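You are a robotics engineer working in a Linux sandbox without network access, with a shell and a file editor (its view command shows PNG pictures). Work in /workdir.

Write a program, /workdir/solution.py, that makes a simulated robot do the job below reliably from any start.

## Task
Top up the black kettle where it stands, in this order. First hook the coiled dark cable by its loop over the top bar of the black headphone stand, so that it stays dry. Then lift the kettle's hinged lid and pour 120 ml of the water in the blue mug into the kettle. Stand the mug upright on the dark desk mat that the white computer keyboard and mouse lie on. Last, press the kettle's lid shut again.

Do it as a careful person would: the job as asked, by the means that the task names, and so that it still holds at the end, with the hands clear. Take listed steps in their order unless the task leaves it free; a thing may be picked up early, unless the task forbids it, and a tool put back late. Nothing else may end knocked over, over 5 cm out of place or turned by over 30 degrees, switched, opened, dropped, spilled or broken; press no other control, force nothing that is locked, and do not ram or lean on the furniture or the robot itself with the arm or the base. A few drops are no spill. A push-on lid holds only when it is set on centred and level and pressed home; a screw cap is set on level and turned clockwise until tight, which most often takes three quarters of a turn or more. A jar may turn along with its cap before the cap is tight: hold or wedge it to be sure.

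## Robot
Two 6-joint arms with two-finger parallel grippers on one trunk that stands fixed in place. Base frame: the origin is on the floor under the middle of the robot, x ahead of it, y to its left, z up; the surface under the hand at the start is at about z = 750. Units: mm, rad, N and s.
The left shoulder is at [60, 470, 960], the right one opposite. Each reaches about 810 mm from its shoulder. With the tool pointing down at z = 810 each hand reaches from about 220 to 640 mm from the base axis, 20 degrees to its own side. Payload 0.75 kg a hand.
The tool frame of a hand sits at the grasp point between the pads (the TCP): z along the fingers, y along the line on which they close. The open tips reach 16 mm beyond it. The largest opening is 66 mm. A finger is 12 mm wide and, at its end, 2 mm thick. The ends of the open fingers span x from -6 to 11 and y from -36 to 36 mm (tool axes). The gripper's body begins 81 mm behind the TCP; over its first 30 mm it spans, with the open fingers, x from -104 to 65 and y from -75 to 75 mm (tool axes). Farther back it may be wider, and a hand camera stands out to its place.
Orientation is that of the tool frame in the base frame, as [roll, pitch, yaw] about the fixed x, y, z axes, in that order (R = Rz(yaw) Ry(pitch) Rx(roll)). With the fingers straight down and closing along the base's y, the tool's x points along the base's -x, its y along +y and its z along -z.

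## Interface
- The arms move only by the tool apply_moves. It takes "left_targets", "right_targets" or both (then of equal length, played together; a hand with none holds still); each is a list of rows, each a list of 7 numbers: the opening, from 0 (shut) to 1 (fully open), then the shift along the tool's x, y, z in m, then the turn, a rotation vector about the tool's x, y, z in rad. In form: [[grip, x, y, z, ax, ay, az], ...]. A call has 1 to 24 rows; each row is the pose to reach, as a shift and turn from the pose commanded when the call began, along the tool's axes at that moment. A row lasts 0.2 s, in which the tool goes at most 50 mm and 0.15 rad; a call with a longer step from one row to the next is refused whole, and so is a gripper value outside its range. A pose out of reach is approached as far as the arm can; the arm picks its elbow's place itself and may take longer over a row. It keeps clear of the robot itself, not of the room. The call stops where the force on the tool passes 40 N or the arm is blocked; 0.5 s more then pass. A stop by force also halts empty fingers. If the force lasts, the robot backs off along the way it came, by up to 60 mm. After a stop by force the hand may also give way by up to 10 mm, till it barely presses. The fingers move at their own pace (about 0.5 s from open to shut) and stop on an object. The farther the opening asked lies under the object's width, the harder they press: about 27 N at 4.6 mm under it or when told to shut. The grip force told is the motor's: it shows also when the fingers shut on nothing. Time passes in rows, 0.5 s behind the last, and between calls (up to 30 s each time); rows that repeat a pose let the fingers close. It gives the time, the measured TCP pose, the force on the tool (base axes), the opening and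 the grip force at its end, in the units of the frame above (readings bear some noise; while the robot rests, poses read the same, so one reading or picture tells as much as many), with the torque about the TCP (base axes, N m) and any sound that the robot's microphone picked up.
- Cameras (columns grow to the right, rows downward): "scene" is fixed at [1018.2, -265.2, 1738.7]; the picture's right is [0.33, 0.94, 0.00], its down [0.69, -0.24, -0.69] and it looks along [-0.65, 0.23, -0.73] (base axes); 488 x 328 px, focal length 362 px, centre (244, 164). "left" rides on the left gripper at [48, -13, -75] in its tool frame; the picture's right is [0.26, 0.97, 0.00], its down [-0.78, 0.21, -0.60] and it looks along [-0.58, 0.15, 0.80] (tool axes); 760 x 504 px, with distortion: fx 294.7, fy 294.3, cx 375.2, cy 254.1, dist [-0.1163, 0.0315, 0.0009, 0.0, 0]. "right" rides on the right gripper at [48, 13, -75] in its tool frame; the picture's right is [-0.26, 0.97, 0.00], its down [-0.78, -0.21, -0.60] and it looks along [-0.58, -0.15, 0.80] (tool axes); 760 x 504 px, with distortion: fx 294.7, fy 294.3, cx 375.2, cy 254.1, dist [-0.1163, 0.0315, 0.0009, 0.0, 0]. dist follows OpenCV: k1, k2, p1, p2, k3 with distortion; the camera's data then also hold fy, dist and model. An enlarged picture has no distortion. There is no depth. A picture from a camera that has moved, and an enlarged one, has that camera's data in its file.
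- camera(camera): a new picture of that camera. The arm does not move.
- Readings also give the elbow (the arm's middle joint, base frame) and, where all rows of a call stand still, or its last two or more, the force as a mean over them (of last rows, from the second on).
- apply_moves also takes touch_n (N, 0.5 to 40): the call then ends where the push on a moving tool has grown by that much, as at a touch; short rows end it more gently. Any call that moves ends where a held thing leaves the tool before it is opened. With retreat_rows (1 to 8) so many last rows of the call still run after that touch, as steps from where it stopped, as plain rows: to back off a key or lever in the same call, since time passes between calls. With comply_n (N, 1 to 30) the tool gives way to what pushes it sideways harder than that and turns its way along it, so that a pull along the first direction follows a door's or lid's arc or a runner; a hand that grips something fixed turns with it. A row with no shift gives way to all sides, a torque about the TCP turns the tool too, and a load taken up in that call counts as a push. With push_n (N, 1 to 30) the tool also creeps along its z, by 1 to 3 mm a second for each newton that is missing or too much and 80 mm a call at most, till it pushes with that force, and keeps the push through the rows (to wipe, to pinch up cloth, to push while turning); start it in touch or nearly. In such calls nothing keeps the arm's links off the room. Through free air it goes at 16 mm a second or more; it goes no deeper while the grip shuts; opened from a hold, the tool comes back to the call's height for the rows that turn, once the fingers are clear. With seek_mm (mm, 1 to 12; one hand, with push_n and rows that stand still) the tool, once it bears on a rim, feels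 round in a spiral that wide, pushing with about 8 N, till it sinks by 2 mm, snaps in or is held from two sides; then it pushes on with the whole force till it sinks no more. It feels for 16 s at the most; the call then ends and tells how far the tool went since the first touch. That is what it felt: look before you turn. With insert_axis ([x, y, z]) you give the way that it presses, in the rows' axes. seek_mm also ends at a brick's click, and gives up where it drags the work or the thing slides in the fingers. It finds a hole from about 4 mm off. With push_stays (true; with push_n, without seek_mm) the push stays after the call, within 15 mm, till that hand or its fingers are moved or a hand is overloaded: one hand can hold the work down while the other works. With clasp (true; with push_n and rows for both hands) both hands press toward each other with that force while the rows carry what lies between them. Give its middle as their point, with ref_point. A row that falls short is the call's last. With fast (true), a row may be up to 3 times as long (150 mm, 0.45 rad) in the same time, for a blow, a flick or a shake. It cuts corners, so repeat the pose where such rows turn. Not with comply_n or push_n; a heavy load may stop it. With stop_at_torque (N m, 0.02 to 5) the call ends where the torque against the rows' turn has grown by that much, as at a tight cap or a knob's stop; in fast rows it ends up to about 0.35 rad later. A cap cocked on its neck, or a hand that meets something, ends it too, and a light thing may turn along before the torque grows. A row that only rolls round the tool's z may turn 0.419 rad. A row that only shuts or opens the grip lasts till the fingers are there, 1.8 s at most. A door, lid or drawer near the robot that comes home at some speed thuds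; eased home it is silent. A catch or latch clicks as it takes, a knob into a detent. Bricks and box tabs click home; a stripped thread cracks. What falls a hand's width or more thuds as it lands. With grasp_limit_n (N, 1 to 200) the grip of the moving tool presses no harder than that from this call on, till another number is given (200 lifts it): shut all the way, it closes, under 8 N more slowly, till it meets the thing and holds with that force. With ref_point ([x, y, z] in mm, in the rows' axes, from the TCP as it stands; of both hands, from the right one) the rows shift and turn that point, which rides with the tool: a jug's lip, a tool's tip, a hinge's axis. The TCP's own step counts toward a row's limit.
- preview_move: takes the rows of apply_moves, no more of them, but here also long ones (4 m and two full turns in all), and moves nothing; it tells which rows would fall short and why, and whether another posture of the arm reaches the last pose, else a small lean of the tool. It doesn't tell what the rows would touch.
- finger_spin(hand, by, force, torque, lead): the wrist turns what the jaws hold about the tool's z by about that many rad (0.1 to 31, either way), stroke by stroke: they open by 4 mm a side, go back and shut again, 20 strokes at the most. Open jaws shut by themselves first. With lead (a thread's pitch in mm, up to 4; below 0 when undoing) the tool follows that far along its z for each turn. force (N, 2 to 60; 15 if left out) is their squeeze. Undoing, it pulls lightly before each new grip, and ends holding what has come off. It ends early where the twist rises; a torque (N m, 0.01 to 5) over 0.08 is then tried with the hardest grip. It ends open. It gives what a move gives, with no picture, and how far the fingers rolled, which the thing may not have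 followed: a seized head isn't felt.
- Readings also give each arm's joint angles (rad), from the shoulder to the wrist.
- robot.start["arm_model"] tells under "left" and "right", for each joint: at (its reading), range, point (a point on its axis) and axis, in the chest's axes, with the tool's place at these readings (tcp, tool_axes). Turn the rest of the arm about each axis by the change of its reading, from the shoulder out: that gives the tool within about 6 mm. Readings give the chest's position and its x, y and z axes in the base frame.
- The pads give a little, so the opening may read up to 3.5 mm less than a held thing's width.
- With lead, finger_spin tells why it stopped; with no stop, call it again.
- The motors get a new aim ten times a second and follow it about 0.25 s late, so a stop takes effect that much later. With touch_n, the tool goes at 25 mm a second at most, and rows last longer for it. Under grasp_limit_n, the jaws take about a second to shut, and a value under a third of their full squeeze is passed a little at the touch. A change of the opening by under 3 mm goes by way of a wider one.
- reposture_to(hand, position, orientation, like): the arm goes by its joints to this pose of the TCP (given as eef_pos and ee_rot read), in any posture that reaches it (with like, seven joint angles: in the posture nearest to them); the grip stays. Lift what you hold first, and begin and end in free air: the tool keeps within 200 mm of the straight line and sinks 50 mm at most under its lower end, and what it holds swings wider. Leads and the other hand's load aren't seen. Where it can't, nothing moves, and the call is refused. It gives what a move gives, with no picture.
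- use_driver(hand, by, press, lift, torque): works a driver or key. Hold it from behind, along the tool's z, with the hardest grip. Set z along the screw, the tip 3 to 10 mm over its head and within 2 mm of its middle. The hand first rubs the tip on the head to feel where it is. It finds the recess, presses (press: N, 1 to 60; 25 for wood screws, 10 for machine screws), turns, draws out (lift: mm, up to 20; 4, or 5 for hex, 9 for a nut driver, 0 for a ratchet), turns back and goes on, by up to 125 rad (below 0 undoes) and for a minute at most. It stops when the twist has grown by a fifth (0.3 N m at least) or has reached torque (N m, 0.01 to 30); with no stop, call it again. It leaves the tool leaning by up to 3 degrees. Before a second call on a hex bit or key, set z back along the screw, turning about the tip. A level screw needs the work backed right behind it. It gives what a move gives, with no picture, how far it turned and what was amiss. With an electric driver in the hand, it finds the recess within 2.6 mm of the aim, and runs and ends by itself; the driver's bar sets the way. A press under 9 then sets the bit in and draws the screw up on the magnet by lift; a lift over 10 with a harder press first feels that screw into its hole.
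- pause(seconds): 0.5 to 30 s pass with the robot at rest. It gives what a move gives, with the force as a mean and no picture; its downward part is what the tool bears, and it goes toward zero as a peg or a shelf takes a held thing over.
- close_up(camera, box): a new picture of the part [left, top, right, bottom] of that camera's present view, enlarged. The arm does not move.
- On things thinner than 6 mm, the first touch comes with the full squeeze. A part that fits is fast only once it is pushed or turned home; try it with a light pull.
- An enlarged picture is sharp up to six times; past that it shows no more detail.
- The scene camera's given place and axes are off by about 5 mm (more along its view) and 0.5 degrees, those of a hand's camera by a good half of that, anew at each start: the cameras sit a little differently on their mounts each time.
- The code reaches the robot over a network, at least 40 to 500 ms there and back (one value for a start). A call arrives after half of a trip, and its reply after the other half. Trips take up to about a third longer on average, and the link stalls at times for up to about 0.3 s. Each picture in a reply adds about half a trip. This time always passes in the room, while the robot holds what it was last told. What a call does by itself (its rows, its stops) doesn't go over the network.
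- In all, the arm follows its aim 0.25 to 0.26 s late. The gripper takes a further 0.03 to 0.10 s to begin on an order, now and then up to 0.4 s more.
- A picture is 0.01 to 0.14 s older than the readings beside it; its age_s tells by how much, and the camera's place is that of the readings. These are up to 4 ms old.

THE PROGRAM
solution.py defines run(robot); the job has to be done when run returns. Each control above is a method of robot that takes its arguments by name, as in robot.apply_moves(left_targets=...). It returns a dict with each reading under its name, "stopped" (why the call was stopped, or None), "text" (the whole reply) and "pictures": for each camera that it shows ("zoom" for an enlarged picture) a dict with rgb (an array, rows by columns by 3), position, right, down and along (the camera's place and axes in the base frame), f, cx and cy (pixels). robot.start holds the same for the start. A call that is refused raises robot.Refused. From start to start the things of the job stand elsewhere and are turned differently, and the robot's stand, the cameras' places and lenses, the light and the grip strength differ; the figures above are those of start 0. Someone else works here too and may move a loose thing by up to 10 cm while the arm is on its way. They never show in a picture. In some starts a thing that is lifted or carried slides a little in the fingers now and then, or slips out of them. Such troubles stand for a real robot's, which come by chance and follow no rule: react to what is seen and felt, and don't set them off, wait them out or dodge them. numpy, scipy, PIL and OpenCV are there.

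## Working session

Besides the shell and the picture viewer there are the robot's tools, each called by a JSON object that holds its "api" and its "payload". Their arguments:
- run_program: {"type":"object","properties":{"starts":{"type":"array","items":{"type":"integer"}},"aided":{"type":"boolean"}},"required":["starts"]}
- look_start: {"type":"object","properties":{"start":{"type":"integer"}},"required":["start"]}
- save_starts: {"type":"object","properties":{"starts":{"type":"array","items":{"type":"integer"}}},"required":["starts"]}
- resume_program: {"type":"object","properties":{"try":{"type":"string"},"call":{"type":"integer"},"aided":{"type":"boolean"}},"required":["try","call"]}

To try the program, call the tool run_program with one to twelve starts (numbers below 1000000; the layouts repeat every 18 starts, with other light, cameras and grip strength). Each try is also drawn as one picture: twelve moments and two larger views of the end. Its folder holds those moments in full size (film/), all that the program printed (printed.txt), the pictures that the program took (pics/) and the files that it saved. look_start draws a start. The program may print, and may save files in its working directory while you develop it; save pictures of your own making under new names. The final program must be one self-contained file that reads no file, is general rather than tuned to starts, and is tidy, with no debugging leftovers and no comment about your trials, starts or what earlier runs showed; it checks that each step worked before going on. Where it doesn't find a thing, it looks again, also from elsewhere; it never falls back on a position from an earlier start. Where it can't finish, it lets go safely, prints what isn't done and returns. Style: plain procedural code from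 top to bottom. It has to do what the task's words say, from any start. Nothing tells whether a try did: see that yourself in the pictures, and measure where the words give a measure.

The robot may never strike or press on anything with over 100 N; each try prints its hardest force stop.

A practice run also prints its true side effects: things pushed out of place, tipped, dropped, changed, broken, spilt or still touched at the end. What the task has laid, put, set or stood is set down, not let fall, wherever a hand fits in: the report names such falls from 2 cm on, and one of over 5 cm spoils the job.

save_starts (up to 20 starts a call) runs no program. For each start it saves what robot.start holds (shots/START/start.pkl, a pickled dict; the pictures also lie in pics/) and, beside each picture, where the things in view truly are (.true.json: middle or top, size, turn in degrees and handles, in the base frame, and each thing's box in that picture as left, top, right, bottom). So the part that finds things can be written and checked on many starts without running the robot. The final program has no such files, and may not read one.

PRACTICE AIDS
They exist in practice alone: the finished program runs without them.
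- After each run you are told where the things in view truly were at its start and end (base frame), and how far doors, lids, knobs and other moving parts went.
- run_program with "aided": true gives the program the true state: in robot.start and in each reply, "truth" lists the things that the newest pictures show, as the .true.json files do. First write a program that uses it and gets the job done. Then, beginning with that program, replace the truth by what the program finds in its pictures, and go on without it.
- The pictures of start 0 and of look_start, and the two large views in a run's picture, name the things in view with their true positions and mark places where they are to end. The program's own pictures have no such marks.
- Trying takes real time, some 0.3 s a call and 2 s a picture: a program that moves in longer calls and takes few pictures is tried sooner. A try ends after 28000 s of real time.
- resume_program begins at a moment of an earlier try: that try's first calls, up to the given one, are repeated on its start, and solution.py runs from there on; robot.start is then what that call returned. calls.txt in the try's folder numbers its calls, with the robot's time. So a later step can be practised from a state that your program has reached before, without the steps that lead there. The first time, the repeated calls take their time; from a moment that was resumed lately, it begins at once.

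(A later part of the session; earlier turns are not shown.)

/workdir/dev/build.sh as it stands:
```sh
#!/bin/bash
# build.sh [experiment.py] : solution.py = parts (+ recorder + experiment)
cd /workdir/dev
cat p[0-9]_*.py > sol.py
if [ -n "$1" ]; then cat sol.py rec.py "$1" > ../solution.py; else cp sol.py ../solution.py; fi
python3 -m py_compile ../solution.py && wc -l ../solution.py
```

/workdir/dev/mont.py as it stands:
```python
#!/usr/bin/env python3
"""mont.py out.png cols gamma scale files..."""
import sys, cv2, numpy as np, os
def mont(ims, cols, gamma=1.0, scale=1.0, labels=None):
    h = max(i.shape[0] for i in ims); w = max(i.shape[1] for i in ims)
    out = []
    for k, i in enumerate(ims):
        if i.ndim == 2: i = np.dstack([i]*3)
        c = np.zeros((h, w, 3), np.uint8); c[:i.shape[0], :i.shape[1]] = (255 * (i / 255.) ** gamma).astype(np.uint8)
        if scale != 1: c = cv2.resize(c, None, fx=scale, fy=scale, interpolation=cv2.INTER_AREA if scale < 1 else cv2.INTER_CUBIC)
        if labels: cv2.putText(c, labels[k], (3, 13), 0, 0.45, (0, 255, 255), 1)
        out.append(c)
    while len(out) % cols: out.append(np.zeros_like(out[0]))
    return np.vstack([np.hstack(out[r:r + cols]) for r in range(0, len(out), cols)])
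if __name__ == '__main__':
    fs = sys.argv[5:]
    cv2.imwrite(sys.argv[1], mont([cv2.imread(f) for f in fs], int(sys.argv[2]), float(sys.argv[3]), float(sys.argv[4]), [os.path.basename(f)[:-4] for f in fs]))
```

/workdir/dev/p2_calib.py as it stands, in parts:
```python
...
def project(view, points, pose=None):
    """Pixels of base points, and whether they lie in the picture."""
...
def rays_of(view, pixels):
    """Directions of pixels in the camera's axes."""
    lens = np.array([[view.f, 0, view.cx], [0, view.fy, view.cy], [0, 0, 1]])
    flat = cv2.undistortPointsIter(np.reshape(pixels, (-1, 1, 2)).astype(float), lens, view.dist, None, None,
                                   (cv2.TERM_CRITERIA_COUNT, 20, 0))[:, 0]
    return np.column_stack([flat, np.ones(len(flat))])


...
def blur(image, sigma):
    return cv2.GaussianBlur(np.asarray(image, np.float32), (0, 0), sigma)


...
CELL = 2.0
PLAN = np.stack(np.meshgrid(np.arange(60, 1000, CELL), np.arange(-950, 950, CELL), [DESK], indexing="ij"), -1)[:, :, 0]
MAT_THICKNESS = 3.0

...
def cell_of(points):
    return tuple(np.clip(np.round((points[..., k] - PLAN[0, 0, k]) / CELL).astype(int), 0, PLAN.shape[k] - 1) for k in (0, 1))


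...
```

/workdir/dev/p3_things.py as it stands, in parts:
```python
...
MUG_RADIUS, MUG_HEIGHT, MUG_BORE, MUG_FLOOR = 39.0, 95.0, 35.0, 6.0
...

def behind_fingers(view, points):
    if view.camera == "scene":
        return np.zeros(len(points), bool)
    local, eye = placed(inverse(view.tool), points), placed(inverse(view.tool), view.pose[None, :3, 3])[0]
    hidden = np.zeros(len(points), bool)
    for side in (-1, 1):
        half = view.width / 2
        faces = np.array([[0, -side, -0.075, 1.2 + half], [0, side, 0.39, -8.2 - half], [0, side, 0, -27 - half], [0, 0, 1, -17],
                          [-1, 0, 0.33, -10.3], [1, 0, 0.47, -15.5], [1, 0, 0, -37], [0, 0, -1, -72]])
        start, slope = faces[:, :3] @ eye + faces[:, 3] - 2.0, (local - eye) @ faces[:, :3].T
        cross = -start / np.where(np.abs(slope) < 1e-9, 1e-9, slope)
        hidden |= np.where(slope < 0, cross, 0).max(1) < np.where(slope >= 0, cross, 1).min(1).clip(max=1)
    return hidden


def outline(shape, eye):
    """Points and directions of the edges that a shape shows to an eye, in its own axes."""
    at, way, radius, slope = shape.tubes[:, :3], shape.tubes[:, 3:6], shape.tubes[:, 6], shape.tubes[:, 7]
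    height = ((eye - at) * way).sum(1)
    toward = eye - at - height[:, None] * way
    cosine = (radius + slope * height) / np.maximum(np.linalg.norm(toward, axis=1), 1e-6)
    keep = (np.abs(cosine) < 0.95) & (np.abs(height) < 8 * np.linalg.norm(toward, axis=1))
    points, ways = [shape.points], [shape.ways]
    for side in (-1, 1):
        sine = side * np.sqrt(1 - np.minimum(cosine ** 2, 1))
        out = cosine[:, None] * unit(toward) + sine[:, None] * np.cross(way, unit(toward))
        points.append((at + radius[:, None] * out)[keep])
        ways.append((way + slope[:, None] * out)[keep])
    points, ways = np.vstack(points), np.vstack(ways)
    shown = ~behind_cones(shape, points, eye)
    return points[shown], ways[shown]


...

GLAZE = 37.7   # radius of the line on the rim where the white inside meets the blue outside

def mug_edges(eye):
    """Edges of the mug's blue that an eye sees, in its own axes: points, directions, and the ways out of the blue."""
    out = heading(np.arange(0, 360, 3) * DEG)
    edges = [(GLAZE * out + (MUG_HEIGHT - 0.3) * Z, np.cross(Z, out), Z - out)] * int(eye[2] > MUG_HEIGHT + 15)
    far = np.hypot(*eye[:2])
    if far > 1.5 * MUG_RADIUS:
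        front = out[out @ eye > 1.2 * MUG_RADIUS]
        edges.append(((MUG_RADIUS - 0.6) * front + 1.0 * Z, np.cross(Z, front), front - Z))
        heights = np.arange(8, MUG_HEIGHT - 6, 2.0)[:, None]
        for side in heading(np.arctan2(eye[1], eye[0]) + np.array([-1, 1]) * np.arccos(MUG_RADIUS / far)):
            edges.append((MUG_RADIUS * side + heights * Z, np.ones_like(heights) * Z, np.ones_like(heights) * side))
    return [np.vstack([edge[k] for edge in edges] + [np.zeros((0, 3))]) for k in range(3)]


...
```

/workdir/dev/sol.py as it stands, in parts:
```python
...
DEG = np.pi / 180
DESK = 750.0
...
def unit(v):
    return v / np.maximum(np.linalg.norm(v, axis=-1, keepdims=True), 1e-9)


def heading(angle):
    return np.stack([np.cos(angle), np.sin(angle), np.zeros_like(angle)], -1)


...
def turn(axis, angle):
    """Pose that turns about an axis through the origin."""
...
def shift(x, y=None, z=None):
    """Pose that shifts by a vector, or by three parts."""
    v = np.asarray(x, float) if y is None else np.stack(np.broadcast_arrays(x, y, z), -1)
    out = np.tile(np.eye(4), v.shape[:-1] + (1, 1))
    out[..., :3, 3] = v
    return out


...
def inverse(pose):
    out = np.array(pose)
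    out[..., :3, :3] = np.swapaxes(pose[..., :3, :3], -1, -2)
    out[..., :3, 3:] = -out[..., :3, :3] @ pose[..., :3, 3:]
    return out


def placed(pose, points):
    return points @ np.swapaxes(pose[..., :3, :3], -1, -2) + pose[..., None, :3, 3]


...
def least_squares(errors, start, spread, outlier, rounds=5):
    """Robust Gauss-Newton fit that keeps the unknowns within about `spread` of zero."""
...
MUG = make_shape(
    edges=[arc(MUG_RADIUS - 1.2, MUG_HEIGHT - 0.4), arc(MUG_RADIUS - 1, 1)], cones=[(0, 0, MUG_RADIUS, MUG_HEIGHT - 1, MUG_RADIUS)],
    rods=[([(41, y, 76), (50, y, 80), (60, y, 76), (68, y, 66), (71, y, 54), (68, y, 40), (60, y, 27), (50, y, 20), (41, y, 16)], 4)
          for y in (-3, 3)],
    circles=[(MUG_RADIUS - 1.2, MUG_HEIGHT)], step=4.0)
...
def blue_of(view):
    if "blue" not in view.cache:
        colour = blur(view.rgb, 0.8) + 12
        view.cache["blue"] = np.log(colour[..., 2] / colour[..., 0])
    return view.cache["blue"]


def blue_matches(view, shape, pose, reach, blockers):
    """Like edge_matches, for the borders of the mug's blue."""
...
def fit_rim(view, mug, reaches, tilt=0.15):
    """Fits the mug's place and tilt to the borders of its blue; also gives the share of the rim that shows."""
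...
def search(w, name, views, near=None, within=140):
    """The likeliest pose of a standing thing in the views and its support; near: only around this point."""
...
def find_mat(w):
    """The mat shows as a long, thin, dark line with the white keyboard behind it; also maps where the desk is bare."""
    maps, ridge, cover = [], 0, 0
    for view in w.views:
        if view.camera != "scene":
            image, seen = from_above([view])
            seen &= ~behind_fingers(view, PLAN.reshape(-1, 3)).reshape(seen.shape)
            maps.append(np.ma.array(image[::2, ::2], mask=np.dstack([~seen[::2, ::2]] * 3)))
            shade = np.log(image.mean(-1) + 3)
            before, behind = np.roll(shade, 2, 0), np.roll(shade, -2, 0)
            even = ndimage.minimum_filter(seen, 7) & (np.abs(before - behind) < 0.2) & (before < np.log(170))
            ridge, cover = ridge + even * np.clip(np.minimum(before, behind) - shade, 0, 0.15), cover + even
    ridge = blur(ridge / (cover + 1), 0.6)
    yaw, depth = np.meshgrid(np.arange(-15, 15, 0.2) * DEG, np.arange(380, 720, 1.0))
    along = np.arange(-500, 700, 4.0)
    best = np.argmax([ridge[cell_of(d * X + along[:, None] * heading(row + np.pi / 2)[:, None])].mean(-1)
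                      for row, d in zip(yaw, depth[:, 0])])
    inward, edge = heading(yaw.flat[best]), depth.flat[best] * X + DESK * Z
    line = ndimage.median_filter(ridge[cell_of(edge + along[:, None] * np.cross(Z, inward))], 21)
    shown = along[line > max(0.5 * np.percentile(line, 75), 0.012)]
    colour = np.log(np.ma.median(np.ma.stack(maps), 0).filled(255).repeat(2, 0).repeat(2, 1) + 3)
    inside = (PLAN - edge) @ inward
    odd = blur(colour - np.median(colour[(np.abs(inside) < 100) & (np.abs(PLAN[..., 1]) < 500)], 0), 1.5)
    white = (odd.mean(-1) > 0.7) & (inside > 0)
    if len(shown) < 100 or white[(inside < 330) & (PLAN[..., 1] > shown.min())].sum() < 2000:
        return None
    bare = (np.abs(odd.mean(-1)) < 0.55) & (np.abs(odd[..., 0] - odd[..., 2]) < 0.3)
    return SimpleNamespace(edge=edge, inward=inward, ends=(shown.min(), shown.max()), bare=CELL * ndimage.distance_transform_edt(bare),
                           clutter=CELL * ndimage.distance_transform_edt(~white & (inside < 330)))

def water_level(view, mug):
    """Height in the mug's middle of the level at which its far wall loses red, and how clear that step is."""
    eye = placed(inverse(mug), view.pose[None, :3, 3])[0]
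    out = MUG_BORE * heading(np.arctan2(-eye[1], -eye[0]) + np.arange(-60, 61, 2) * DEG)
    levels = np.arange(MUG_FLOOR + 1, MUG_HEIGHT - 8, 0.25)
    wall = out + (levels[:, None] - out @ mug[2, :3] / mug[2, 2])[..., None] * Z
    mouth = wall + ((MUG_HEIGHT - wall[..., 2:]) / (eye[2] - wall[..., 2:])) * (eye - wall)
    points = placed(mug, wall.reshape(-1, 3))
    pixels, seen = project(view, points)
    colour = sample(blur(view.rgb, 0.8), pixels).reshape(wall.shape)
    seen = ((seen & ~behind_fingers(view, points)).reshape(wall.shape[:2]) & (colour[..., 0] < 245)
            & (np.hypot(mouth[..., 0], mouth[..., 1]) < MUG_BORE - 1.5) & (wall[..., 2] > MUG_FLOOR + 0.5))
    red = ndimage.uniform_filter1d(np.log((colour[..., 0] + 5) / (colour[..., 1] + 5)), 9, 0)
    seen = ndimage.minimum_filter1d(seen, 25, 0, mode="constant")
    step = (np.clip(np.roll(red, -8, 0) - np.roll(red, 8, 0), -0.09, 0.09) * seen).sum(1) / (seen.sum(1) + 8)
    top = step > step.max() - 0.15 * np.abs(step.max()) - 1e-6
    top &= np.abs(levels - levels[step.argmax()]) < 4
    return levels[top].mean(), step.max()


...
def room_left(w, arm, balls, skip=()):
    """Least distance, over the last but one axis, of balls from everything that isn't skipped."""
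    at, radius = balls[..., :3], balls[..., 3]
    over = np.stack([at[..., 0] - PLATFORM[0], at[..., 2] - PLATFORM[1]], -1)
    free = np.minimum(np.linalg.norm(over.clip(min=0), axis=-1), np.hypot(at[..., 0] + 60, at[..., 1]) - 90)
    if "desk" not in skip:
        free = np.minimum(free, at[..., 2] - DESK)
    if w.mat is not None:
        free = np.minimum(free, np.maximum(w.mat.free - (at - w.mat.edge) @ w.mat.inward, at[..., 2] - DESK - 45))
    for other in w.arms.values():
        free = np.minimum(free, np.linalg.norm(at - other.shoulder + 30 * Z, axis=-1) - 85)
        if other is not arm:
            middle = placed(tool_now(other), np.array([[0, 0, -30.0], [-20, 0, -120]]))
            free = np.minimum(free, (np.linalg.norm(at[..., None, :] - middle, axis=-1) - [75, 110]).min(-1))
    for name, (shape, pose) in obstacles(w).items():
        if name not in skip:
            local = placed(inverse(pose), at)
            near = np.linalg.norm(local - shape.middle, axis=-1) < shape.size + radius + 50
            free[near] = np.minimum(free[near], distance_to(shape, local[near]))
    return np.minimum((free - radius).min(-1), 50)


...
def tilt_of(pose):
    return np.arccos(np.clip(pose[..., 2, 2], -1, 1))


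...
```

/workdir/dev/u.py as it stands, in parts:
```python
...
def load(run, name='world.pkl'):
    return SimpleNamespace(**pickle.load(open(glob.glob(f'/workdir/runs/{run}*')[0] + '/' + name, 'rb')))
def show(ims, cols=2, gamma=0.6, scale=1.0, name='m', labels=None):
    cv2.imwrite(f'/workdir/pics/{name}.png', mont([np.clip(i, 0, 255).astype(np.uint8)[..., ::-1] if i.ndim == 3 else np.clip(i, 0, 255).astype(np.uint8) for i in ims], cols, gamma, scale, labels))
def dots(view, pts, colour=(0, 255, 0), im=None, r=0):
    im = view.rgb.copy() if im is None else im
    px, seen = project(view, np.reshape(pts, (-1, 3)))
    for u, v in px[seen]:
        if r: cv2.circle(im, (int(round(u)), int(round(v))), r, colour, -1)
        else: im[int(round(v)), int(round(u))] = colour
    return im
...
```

View /workdir/pics/m.png

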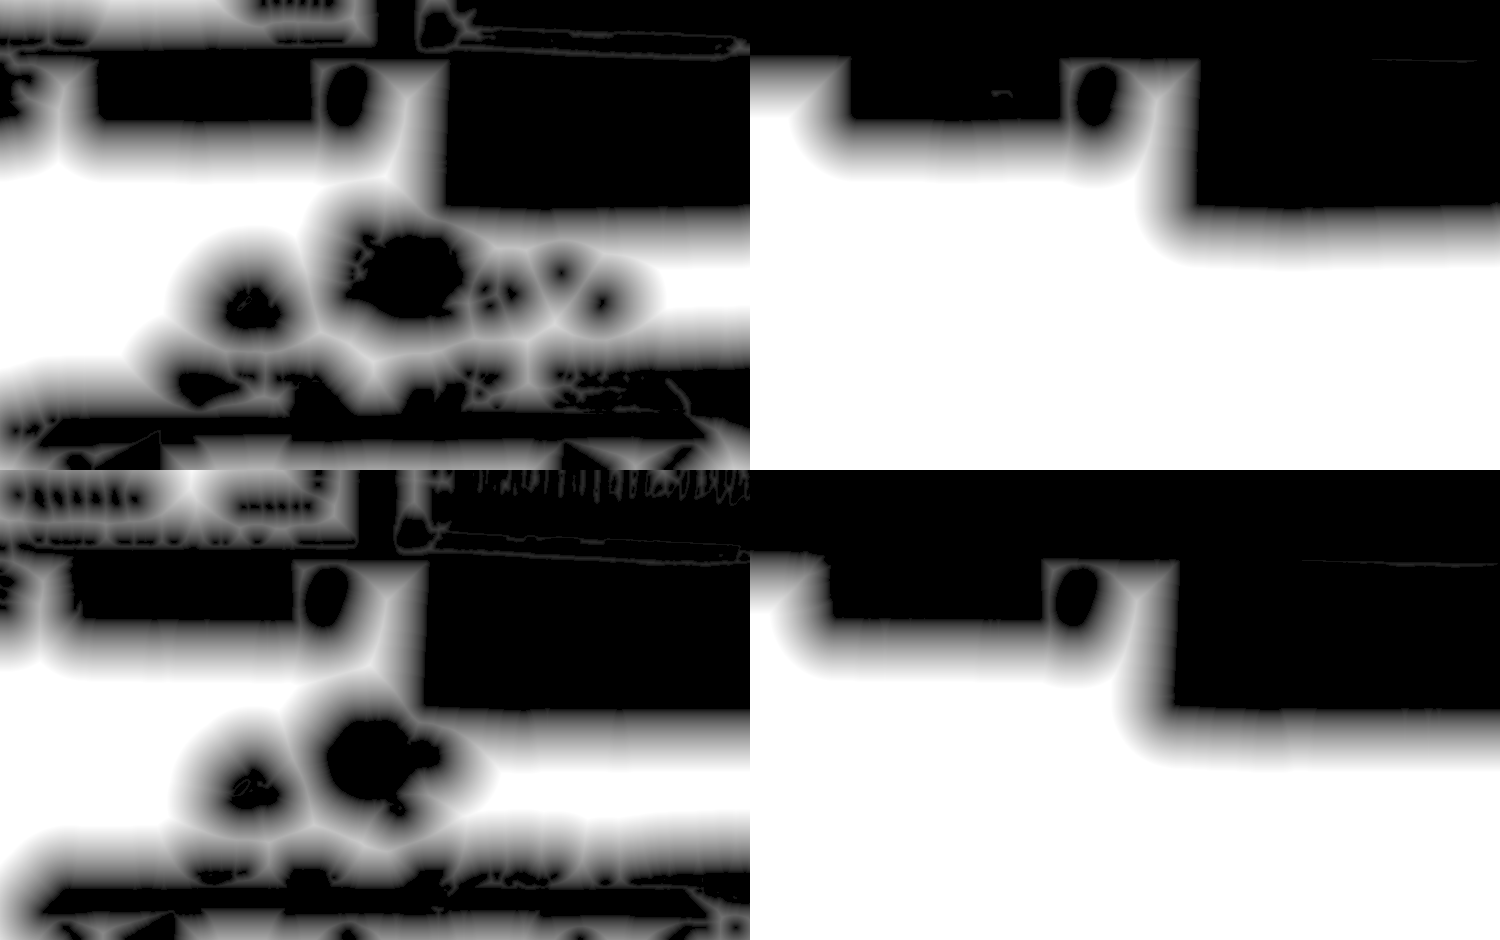

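```bash
cd /workdir/dev; python3 - <<'EOF'
s = open('p3_things.py').read()
old = s[s.index('    colour = np.log(np.ma.median'):s.index('def water_level')]
new = '''    shade = np.ma.median(np.ma.stack(maps), 0).filled(255).repeat(2, 0).repeat(2, 1)
    inside = (PLAN - edge) @ inward
    white = (blur(shade, 1.5) > 2 * np.median(shade[(np.abs(inside) < 100) & (np.abs(PLAN[..., 1]) < 500)])) & (inside > 0)
    if len(shown) < 100 or white[(inside < MAT_DEPTH) & (PLAN[..., 1] > shown.min())].sum() < 2000:
        return None
    return SimpleNamespace(edge=edge, inward=inward, ends=(shown.min(), shown.max()),
                           clutter=CELL * ndimage.distance_transform_edt(~white & (inside < MAT_DEPTH)))


'''
s = s.replace(old, new)
s = s.replace("maps.append(np.ma.array(image[::2, ::2], mask=np.dstack([~seen[::2, ::2]] * 3)))", "maps.append(np.ma.array(image.mean(-1), mask=~seen)[::2, ::2])")
s = s.replace("with the white keyboard behind it; also maps where the desk is bare.", "with the white keyboard behind it; also maps how far the things on it are.")
s = s.replace('''        colour = blur(view.rgb, 0.8) + 12
        view.cache["blue"] = np.log(colour[..., 2] / colour[..., 0])''', '''        colour = blur(view.rgb, 0.8)
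        view.cache["blue"] = (colour[..., 2] - colour[..., 0]) / (blur(colour.mean(-1), 12) + 12)''')
open('p3_things.py', 'w').write(s)
s = open('p2_calib.py').read()
s = s.replace("MAT_THICKNESS = 3.0", "MAT_THICKNESS, MAT_DEPTH = 3.0, 320.0")
open('p2_calib.py', 'w').write(s)
s = open('p4_plan.py').read()
s = s.replace("w.mat.free - (at - w.mat.edge) @ w.mat.inward", "w.mat.clutter[cell_of(at)]")
open('p4_plan.py', 'w').write(s)
EOF
./build.sh; cat > t19.py <<'EOF'
from u import *
import sol
data = []
for run, name in (('006_start0', 'pinched.pkl'), ('004_start15', 'world.pkl'), ('004_start0', 'world.pkl')):
    w = load(run, name); w.lid = 0
    vs = w.shots[:6] if run[2] == '6' else w.shots['mug']
    M = w.things['mug'] if run[2] == '6' else search(w, 'mug', vs)[0]
    for v in vs:
        v.cache = {}
        P, share = fit_rim(v, M, (10, 6, 3, 1.5, 1))
        p, px, n, size = blue_matches(v, MUG, P, 2.5, ())
        eye = placed(inverse(P), v.pose[None, :3, 3])[0]
        print(run, round(np.hypot(*eye[:2])), round(eye[2]), round(v.f), P[:3, 3], P[:2, 2] / DEG, round(share, 2), len(p), np.array(water_level(v, P)) * [1, 100])
        data.append((v, shift(P[:3, 3]), placed(inverse(shift(P[:3, 3])) @ P @ inverse(shift(0,0,0)), np.zeros((1, 3))), placed(turn(Z, np.arctan2(P[1, 0], P[0, 0])), p), px, n, size))
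def errors(x):
    out = []
    for k, (v, P, _, p, px, n, size) in enumerate(data):
        r = unit(p * [1, 1, 0]); rim, foot = p[:, 2:] > 94, p[:, 2:] < 2
        q = p + rim * (x[0] * r + x[1] * Z) + (~rim & ~foot) * (x[2] + x[5] * (p[:, 2:] - 47) / 47) * r + foot * (x[3] * r + x[4] * Z)
        y = x[6 + 3 * k: 9 + 3 * k]
        out.append(((project(v, placed(P, q) + y)[0] - px) * n).sum(1) * size * (3 if v.f > 400 else 1))
        out.append([(P[2, 3] + y[2] - DESK) / 2])
    return np.concatenate(out)
x = least_squares(errors, np.zeros(6 + 3 * len(data)), [1, 0.5, 1, 2, 2, 1] + [10] * (3 * len(data)), 1.0, 6)
print(x[:6], np.median(np.abs(errors(x))), [round(d[1][2, 3] + x[8 + 3 * k], 1) for k, d in enumerate(data)])
EOF
python3 t19.py
```

```text
1268 ../solution.py
006_start0 93 261 295 [382.53 249.25 750.09] [-1.18  0.03] 0.74 216 [55.25  4.94]
006_start0 92 258 666 [381.86 249.22 752.69] [-1.12  0.45] 0.98 234 [53.    7.56]
006_start0 167 233 295 [382.72 249.5  752.06] [-1.35  0.47] 0.46 193 [54.    4.88]
006_start0 165 233 808 [382.1  249.7  753.39] [-1.67  0.76] 0.61 193 [53.12  7.37]
006_start0 35 223 295 [380.8  254.1  751.55] [-0.74 -2.  ] 0.65 78 [8.88 0.  ]
006_start0 33 172 295 [380.35 253.97 751.15] [-0.55 -1.7 ] 0.5 59 [69.62  0.21]
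004_start15 43 252 295 [359.44 256.22 749.21] [-0.63 -1.24] 0.73 88 [54.12  3.11]
004_start15 41 252 497 [360.57 255.54 749.94] [-1.35 -0.81] 1.0 120 [51.88  5.42]
004_start15 132 230 295 [360.49 253.42 747.98] [-1.01  0.3 ] 0.54 194 [54.25  5.88]
004_start15 130 229 491 [360.08 253.63 749.5 ] [-1.33  0.55] 0.64 199 [53.38  7.45]
004_start15 75 264 295 [357.71 252.25 747.73] [0.57 0.61] 0.99 224 [54.75  6.  ]
004_start15 73 261 616 [357.81 252.82 751.45] [0.92 0.81] 1.0 215 [52.38  7.81]
004_start15 147 240 295 [359.01 250.15 746.96] [0.09 0.78] 0.62 200 [54.62  5.76]
004_start15 142 238 720 [358.5  251.87 750.62] [0.06 1.42] 0.69 183 [52.75  7.89]
004_start15 203 243 295 [361.67 252.84 747.91] [-1.18  0.53] 0.46 193 [54.12  5.37]
004_start15 199 244 662 [361.05 253.41 749.45] [-1.7   0.82] 0.57 197 [53.12  7.16]
004_start0 53 250 295 [379.63 252.8  748.15] [-0.97 -1.76] 0.68 82 [53.88  2.95]
004_start0 52 249 510 [380.24 250.57 749.02] [-1.31 -0.42] 1.0 120 [52.25  5.96]
004_start0 139 225 295 [380.62 249.67 748.37] [-1.34  0.27] 0.48 195 [54.25  5.08]
004_start0 137 225 506 [380.19 249.82 749.38] [-1.54  0.53] 0.6 193 [53.5   6.95]
004_start0 65 262 295 [378.06 248.55 748.51] [0.47 0.55] 0.84 223 [54.    5.48]
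004_start0 63 261 617 [378.05 248.58 750.5 ] [0.74 0.82] 0.99 219 [52.12  7.54]
004_start0 137 240 295 [378.71 247.77 748.64] [-0.14  1.19] 0.66 205 [53.38  5.19]
004_start0 135 239 722 [378.57 248.67 749.74] [-0.14  1.35] 0.72 178 [52.75  7.52]
004_start0 210 236 295 [382.41 249.76 746.43] [-0.97  0.21] 0.46 197 [54.5  3.9]
004_start0 205 237 682 [381.32 250.35 748.57] [-1.71  0.71] 0.59 193 [53.62  6.49]
[ 0.2  -0.45 -0.47 -0.92  2.48  0.77] 0.30873786068990705 [np.float64(750.7), np.float64(753.4), np.float64(752.4), np.float64(753.2), np.float64(751.0), np.float64(751.1), np.float64(748.9), np.float64(750.0), np.float64(748.8), np.float64(749.7), np.float64(747.9), np.float64(751.5), np.float64(748.0), np.float64(751.0), np.float64(749.3), np.float64(749.4), np.float64(747.6), np.float64(749.2), np.float64(748.3), np.float64(749.3), np.float64(748.0), np.float64(750.6), np.float64(748.7), np.float64(750.3), np.float64(748.3), np.float64(748.7)]
```

```bash
cd /workdir/dev; python3 - <<'EOF'
s = open('p3_things.py').read()
s = s.replace("GLAZE = 37.7 ", "GLAZE = 37.9 ").replace("(MUG_HEIGHT - 0.3) * Z, np.cross(Z, out), Z - out)]", "(MUG_HEIGHT - 0.7) * Z, np.cross(Z, out), Z - out)]")
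s = s.replace("edges.append(((MUG_RADIUS - 0.6) * front + 1.0 * Z,", "edges.append(((MUG_RADIUS - 1.5) * front + 3.5 * Z,")
s = s.replace("edges.append((MUG_RADIUS * side + heights * Z,", "edges.append(((MUG_RADIUS - 1.2 + 0.016 * heights) * side + heights * Z,")
open('p3_things.py', 'w').write(s)
EOF
./build.sh; sed -i 's/p\[:, 2:\] < 2/p[:, 2:] < 4/' t19.py; python3 t19.py | cut -c1-130; python3 t18.py 2>&1 | tail -1; cat > t20.py <<'EOF'
from u import *
ims = []
for run, name, ks in (('008_start0', 'shaken.pkl', range(2, 13)), ('011_start0', 'poured.pkl', (0, 2, 4, 6, 8, 10, 14)), ('012_start0', 'poured.pkl', (8,))):
    w = load(run, name); hold = inverse(w.g) if run[2] == '8' else w.arms['left'].load.pose
    for k in ks:
        v = w.shots[k]; v.cache = {}
        P, share = fit_rim(v, v.tool @ hold, (10, 6, 3, 1.5, 1)); hold = inverse(v.tool) @ P
        print(run, k, round(tilt_of(P) / DEG, 1), round(share, 2), np.array(water_level(v, P)) * [1, 100])
        if k in (8, 14):
            wall = placed(P, np.array([MUG_BORE * heading(a) + z * Z for a in np.arange(0, 6.28, 0.04) for z in (30, 55, 75, 94)]))
            im = dots(v, wall[~behind_fingers(v, wall)]); ims.append(im[100:450, 300:660])
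show(ims, 4, 1.0, 1.1)
EOF
python3 t20.py
```

```text
1268 ../solution.py
006_start0 96 258 295 [381.05 250.38 750.71] [-0.24 -0.57] 0.72 220 [55.75  5.06]
006_start0 95 256 666 [380.23 250.12 753.35] [-0.14 -0.05] 0.98 235 [53.62  7.57]
006_start0 171 228 295 [380.05 250.97 751.9 ] [ 0.19 -0.34] 0.48 193 [55.25  4.97]
006_start0 169 228 808 [379.41 251.13 753.38] [-0.19  0.02] 0.63 195 [54.38  7.33]
006_start0 35 223 295 [380.92 253.91 751.25] [-0.74 -1.95] 0.65 78 [8.88 0.  ]
006_start0 34 172 295 [380.57 253.79 751.12] [-0.61 -1.67] 0.51 60 [69.67  0.21]
004_start15 43 253 295 [359.66 256.31 748.8 ] [-0.63 -1.31] 0.73 88 [54.    3.09]
004_start15 41 253 497 [360.75 255.45 749.52] [-1.32 -0.76] 1.0 120 [51.88  5.46]
004_start15 135 226 295 [358.17 254.37 748.13] [ 0.35 -0.2 ] 0.54 196 [55.12  5.9 ]
004_start15 133 226 491 [357.8  254.58 749.52] [0.02 0.01] 0.65 199 [54.5   7.45]
004_start15 79 262 295 [358.6  253.44 748.04] [-0.06 -0.18] 1.0 227 [55.38  6.09]
004_start15 76 259 616 [358.86 253.84 751.67] [0.22 0.07] 1.0 219 [53.12  7.82]
004_start15 150 235 295 [358.61 252.96 747.41] [ 0.21 -0.71] 0.63 198 [55.5   5.83]
004_start15 145 234 720 [358.02 254.52 750.99] [0.28 0.  ] 0.74 182 [53.75  7.88]
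004_start15 207 236 295 [358.46 254.59 748.04] [ 0.44 -0.28] 0.44 195 [55.38  5.43]
004_start15 204 237 662 [357.96 255.05 749.34] [-0.03 -0.01] 0.6 199 [54.62  7.1 ]
004_start0 53 250 295 [379.84 252.86 747.77] [-0.93 -1.81] 0.68 82 [53.75  2.94]
004_start0 52 250 510 [380.55 250.61 748.61] [-1.33 -0.45] 1.0 120 [52.    5.93]
004_start0 143 221 295 [378.37 250.7  747.88] [ 0.15 -0.37] 0.51 197 [55.5   5.12]
004_start0 141 221 506 [377.83 250.83 749.34] [-0.17 -0.05] 0.62 195 [54.62  6.97]
004_start0 68 261 295 [378.91 249.48 748.19] [-0.13 -0.14] 0.85 224 [55.12  5.62]
004_start0 66 259 617 [378.92 249.65 750.68] [0.16 0.07] 0.99 224 [52.88  7.56]
004_start0 140 236 295 [378.09 250.16 748.58] [ 0.23 -0.27] 0.68 208 [54.62  5.25]
004_start0 138 235 722 [377.84 251.15 750.27] [0.19 0.05] 0.74 181 [53.62  7.51]
004_start0 214 229 295 [379.02 251.49 746.52] [ 0.72 -0.64] 0.46 199 [56.    3.97]
004_start0 209 230 682 [378.02 251.99 748.51] [ 0.01 -0.13] 0.61 195 [55.   6.5]
[-0.08 -0.05 -0.13 -0.13  0.14  0.1 ] 0.30402688384079285 [np.float64(751.1), np.float64(753.8), np.float64(752.7), np.float64(753
AttributeError: 'types.SimpleNamespace' object has no attribute 'bare'
008_start0 2 0.8 0.6 [14.62  0.18]
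008_start0 3 2.5 0.52 [74.    0.17]
008_start0 4 5.3 0.48 [54.38  0.43]
008_start0 5 5.0 0.46 [54.25  2.29]
008_start0 6 4.3 0.56 [54.5   1.92]
008_start0 7 3.7 0.55 [54.62  1.57]
008_start0 8 25.8 0.43 [52.75  3.46]
008_start0 9 24.9 0.59 [53.  1.]
008_start0 10 30.4 0.52 [55.12  1.06]
008_start0 11 19.0 0.42 [53.75  2.36]
008_start0 12 4.4 0.57 [54.25  1.9 ]
011_start0 0 6.0 0.46 [53.88  1.95]
011_start0 2 6.0 0.45 [54.    1.99]
011_start0 4 45.0 0.42 [49.38  1.8 ]
011_start0 6 50.2 0.43 [50.5   2.48]
011_start0 8 55.3 0.42 [45.19  1.16]
011_start0 10 60.0 0.42 [33.38  1.5 ]
011_start0 14 6.0 0.46 [39.88  1.48]
012_start0 8 5.9 0.45 [29.25  1.51]
```

View /workdir/pics/m.png

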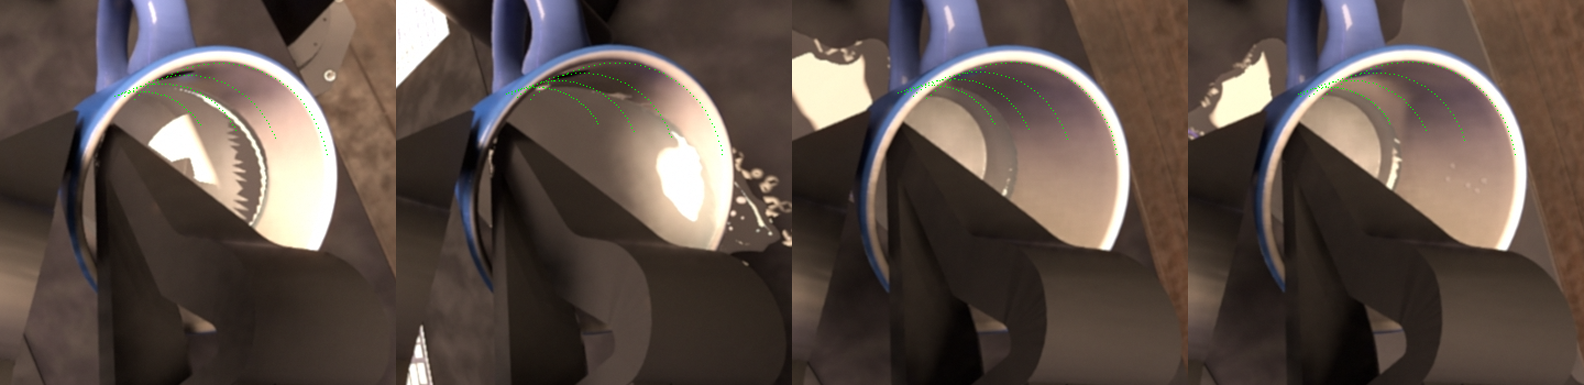

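```bash
cd /workdir/dev; cat > t21.py <<'EOF'
from u import *
w = load('011_start0', 'poured.pkl'); v = w.shots[14]
cam = inverse(v.tool) @ v.pose
print(cam[:3, 3], v.width)
half = v.width / 2
for px in ((410, 222), (450, 252), (500, 290), (545, 322), (575, 328), (620, 332)):
    r = cam[:3, :3] @ rays_of(v, np.array(px, float))[0]
    n = np.array([0, 1, 0.39]); t = (8.2 + half - n @ cam[:3, 3]) / (n @ r)
    print(px, cam[:3, 3] + t * r)
im = (255 * (v.rgb / 255.) ** 0.5).astype(np.uint8)
for px in ((410, 222), (450, 252), (500, 290), (545, 322), (575, 328), (620, 332)): cv2.circle(im, px, 2, (255, 0, 0), -1)
w2 = load('006_start0', 'pinched.pkl')
show([im, (255 * (w2.shots[2].rgb / 255.) ** 0.5)], 2, 1.0, 1.0)
EOF
python3 t21.py
```

```text
[ 49.4  -14.58 -71.76] 7.2
(410, 222) [6.55 8.39 8.74]
(450, 252) [ 10.97  15.9  -10.51]
(500, 290) [ 14.77  22.33 -27.  ]
(545, 322) [ 17.65  26.42 -37.48]
(575, 328) [ 21.23  27.99 -41.52]
(620, 332) [ 26.2   29.75 -46.02]
```

View /workdir/pics/m.png

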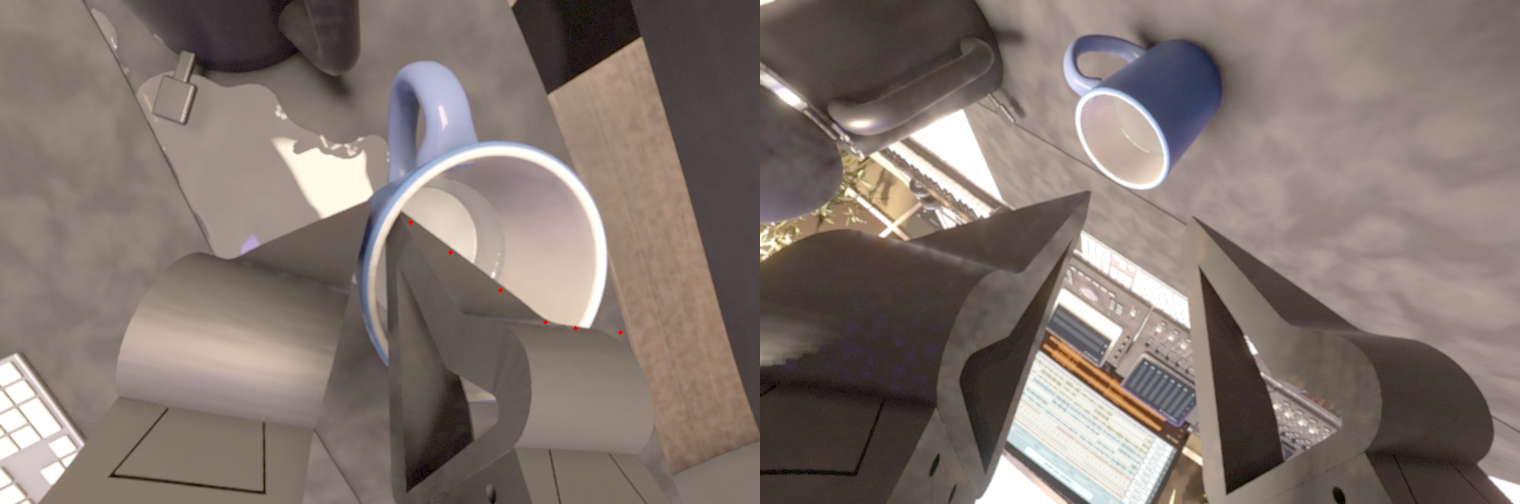

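```bash
cd /workdir/dev; python3 - <<'EOF'
s = open('p3_things.py').read()
old = s[s.index('def behind_fingers'):s.index('def outline(')]
new = '''# A finger as two convex solids: faces (a, b, c, d) with a x + b y + c z + d < 0 inside, and y counted outward from its pad.
FINGER_SOLIDS = [np.array([[0, -1, -0.075, 1.2], [0, 1, 0.39, -8.2], [0, 0, 1, -16], [-1, 0, 0.33, -10.3], [1, 0.65, 0.47, -15.5],
                           [0, 0, -1, -45]]),
                 np.array([[0, -1, -0.075, 1.2], [0, 1, 0, -27], [0.45, 0, 1, 33], [-1, 0, 0, -30], [1, 0, 0, -37], [0, 0, -1, -72]])]


def behind_fingers(view, points):
    hidden = np.zeros(len(points), bool)
    if view.camera == "scene":
        return hidden
    local = placed(inverse(view.tool), np.vstack([view.pose[:3, 3], points]))
    for side, faces in product((-1, 1), FINGER_SOLIDS):
        outside = (local * [1, side, 1] - view.width / 2 * Y) @ faces[:, :3].T + faces[:, 3] - 2.0
        slope = outside[1:] - outside[0]
        cross = -outside[0] / np.where(np.abs(slope) < 1e-9, 1e-9, slope)
        hidden |= np.where(slope < 0, cross, 0).max(1) < np.where(slope >= 0, cross, 1).min(1).clip(max=1)
    return hidden


'''
s = s.replace(old, new)
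open('p3_things.py', 'w').write(s)
EOF
./build.sh; cat >> t20.py <<'EOF'
for v in (w.shots[8], load('006_start0', 'pinched.pkl').shots[2]):
    g = np.stack(np.meshgrid(np.arange(0, 760, 6.), np.arange(0, 504, 6.)), -1).reshape(-1, 2)
    P = placed(v.pose, 200 * rays_of(v, g)); ims.append(dots(v, P[behind_fingers(v, P)], im=(255 * (v.rgb / 255.) ** 0.5).astype(np.uint8)))
show(ims[2:], 2, 1.0, 0.9)
EOF
python3 t20.py
```

```text
1272 ../solution.py
008_start0 2 0.8 0.6 [14.62  0.18]
008_start0 3 2.5 0.52 [50.72  2.3 ]
008_start0 4 5.3 0.48 [54.5   0.62]
008_start0 5 5.0 0.46 [54.12  3.74]
008_start0 6 4.3 0.56 [54.25  2.92]
008_start0 7 3.7 0.55 [54.25  2.64]
008_start0 8 25.8 0.43 [52.62  3.46]
008_start0 9 24.9 0.59 [52.88  1.76]
008_start0 10 30.4 0.52 [55.    1.75]
008_start0 11 19.0 0.42 [53.75  3.58]
008_start0 12 4.4 0.57 [54.    2.79]
011_start0 0 6.0 0.46 [54.12  3.51]
011_start0 2 6.0 0.45 [54.12  3.66]
011_start0 4 45.0 0.42 [49.38  1.8 ]
011_start0 6 50.2 0.43 [50.5   2.48]
011_start0 8 55.3 0.42 [45.19  1.16]
011_start0 10 60.0 0.42 [33.38  1.5 ]
011_start0 14 6.0 0.46 [38.62  2.6 ]
012_start0 8 5.9 0.45 [28.25  2.56]
```

View /workdir/pics/m.png

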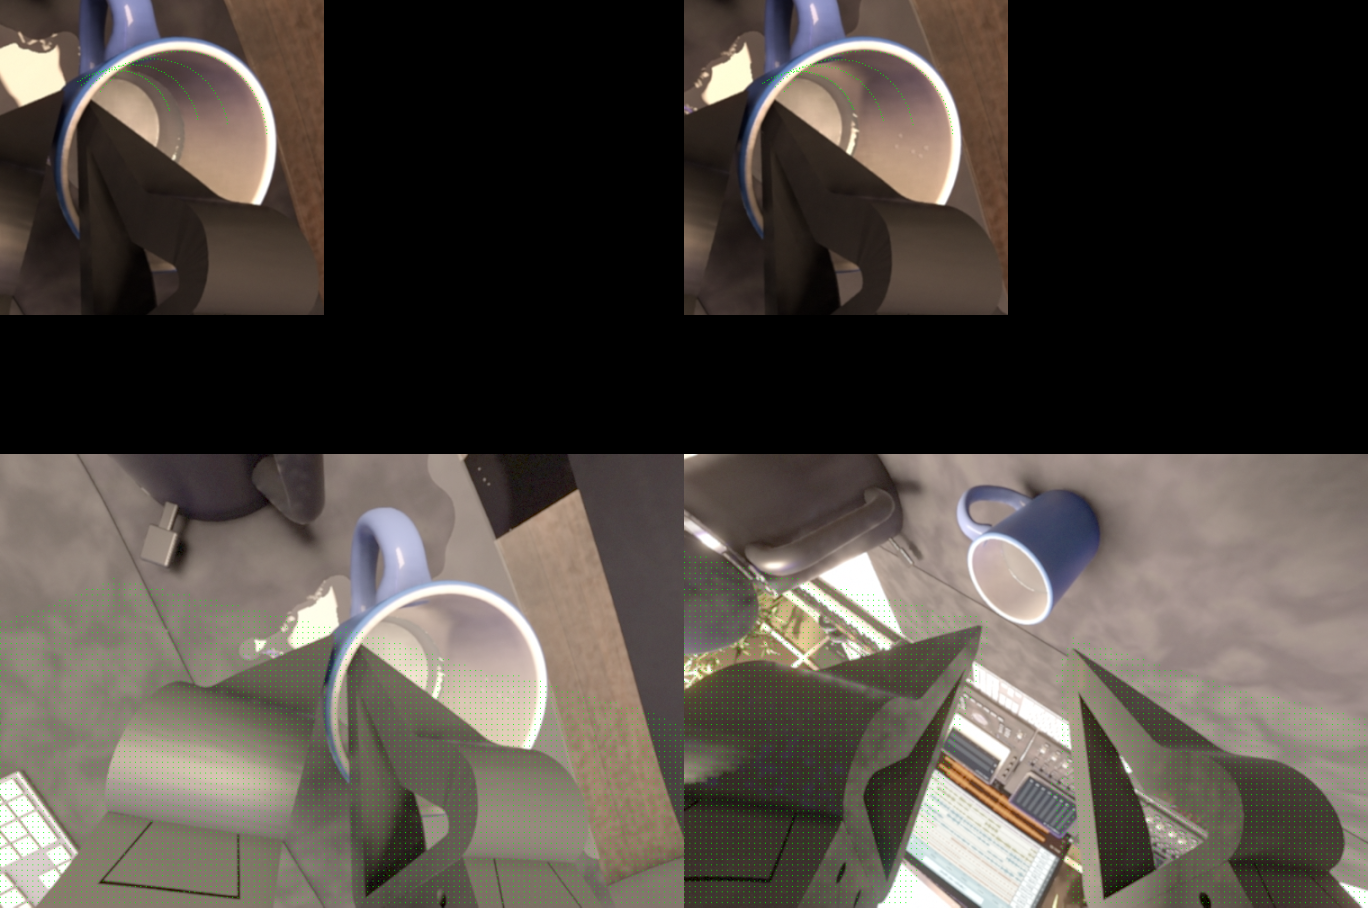

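```bash
cd /workdir/dev; cat > t21.py <<'EOF'
from u import *
import sol
from scipy.optimize import differential_evolution
v1 = load('011_start0', 'poured.pkl').shots[14]; v2 = load('006_start0', 'pinched.pkl').shots[2]
polys = [[(370,203),(243,258),(192,252),(150,280),(120,340),(117,400),(20,504),(700,504),(655,440),(650,370),(620,332),(545,322),(400,212),(385,215)],
         [(330,190),(165,240),(70,228),(0,250),(0,504),(225,504),(330,225)], [(432,215),(560,322),(600,338),(680,350),(722,400),(735,460),(715,504),(465,504)]]
g = np.stack(np.meshgrid(np.arange(0, 760, 8), np.arange(150, 440, 8)), -1).reshape(-1, 2)
sets = []
for v, ps in ((v1, polys[:1]), (v2, polys[1:])):
    m = np.zeros((504, 760), np.uint8)
    for p in ps: cv2.fillPoly(m, [np.array(p)], 1)
    sets.append((v, placed(v.pose, 200 * rays_of(v, g.astype(float))), m[g[:, 1], g[:, 0]] > 0))
def setx(x):
    sol.FINGER_SOLIDS[0][4] = [1, x[4], x[6], -x[7]]; sol.FINGER_SOLIDS[0][5, 3] = -x[5]
    sol.FINGER_SOLIDS[1][1, 3] = -x[0]; sol.FINGER_SOLIDS[1][2] = [x[1], 0, 1, x[2]]; sol.FINGER_SOLIDS[1][4, 3] = -x[3]
def cost(x):
    setx(x); c = 0
    for v, P, m in sets:
        h = behind_fingers(v, P); c += 8 * (m & ~h).sum() + (h & ~m).sum()
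    return c
r = differential_evolution(cost, [(15, 30), (0, 2), (0, 60), (20, 42), (0.3, 1.2), (35, 72), (0.3, 0.5), (12, 16)], maxiter=40, seed=0, polish=False)
print(r.x, r.fun); setx(r.x)
show([dots(v, P[behind_fingers(v, P)], im=(255 * (v.rgb / 255.) ** 0.5).astype(np.uint8), r=1) for v, P, m in sets], 2, 1.0, 0.9)
EOF
python3 t21.py
```

```text
[25.8   0.01 46.04 23.35  0.38 48.32  0.33 12.41] 410.0
```

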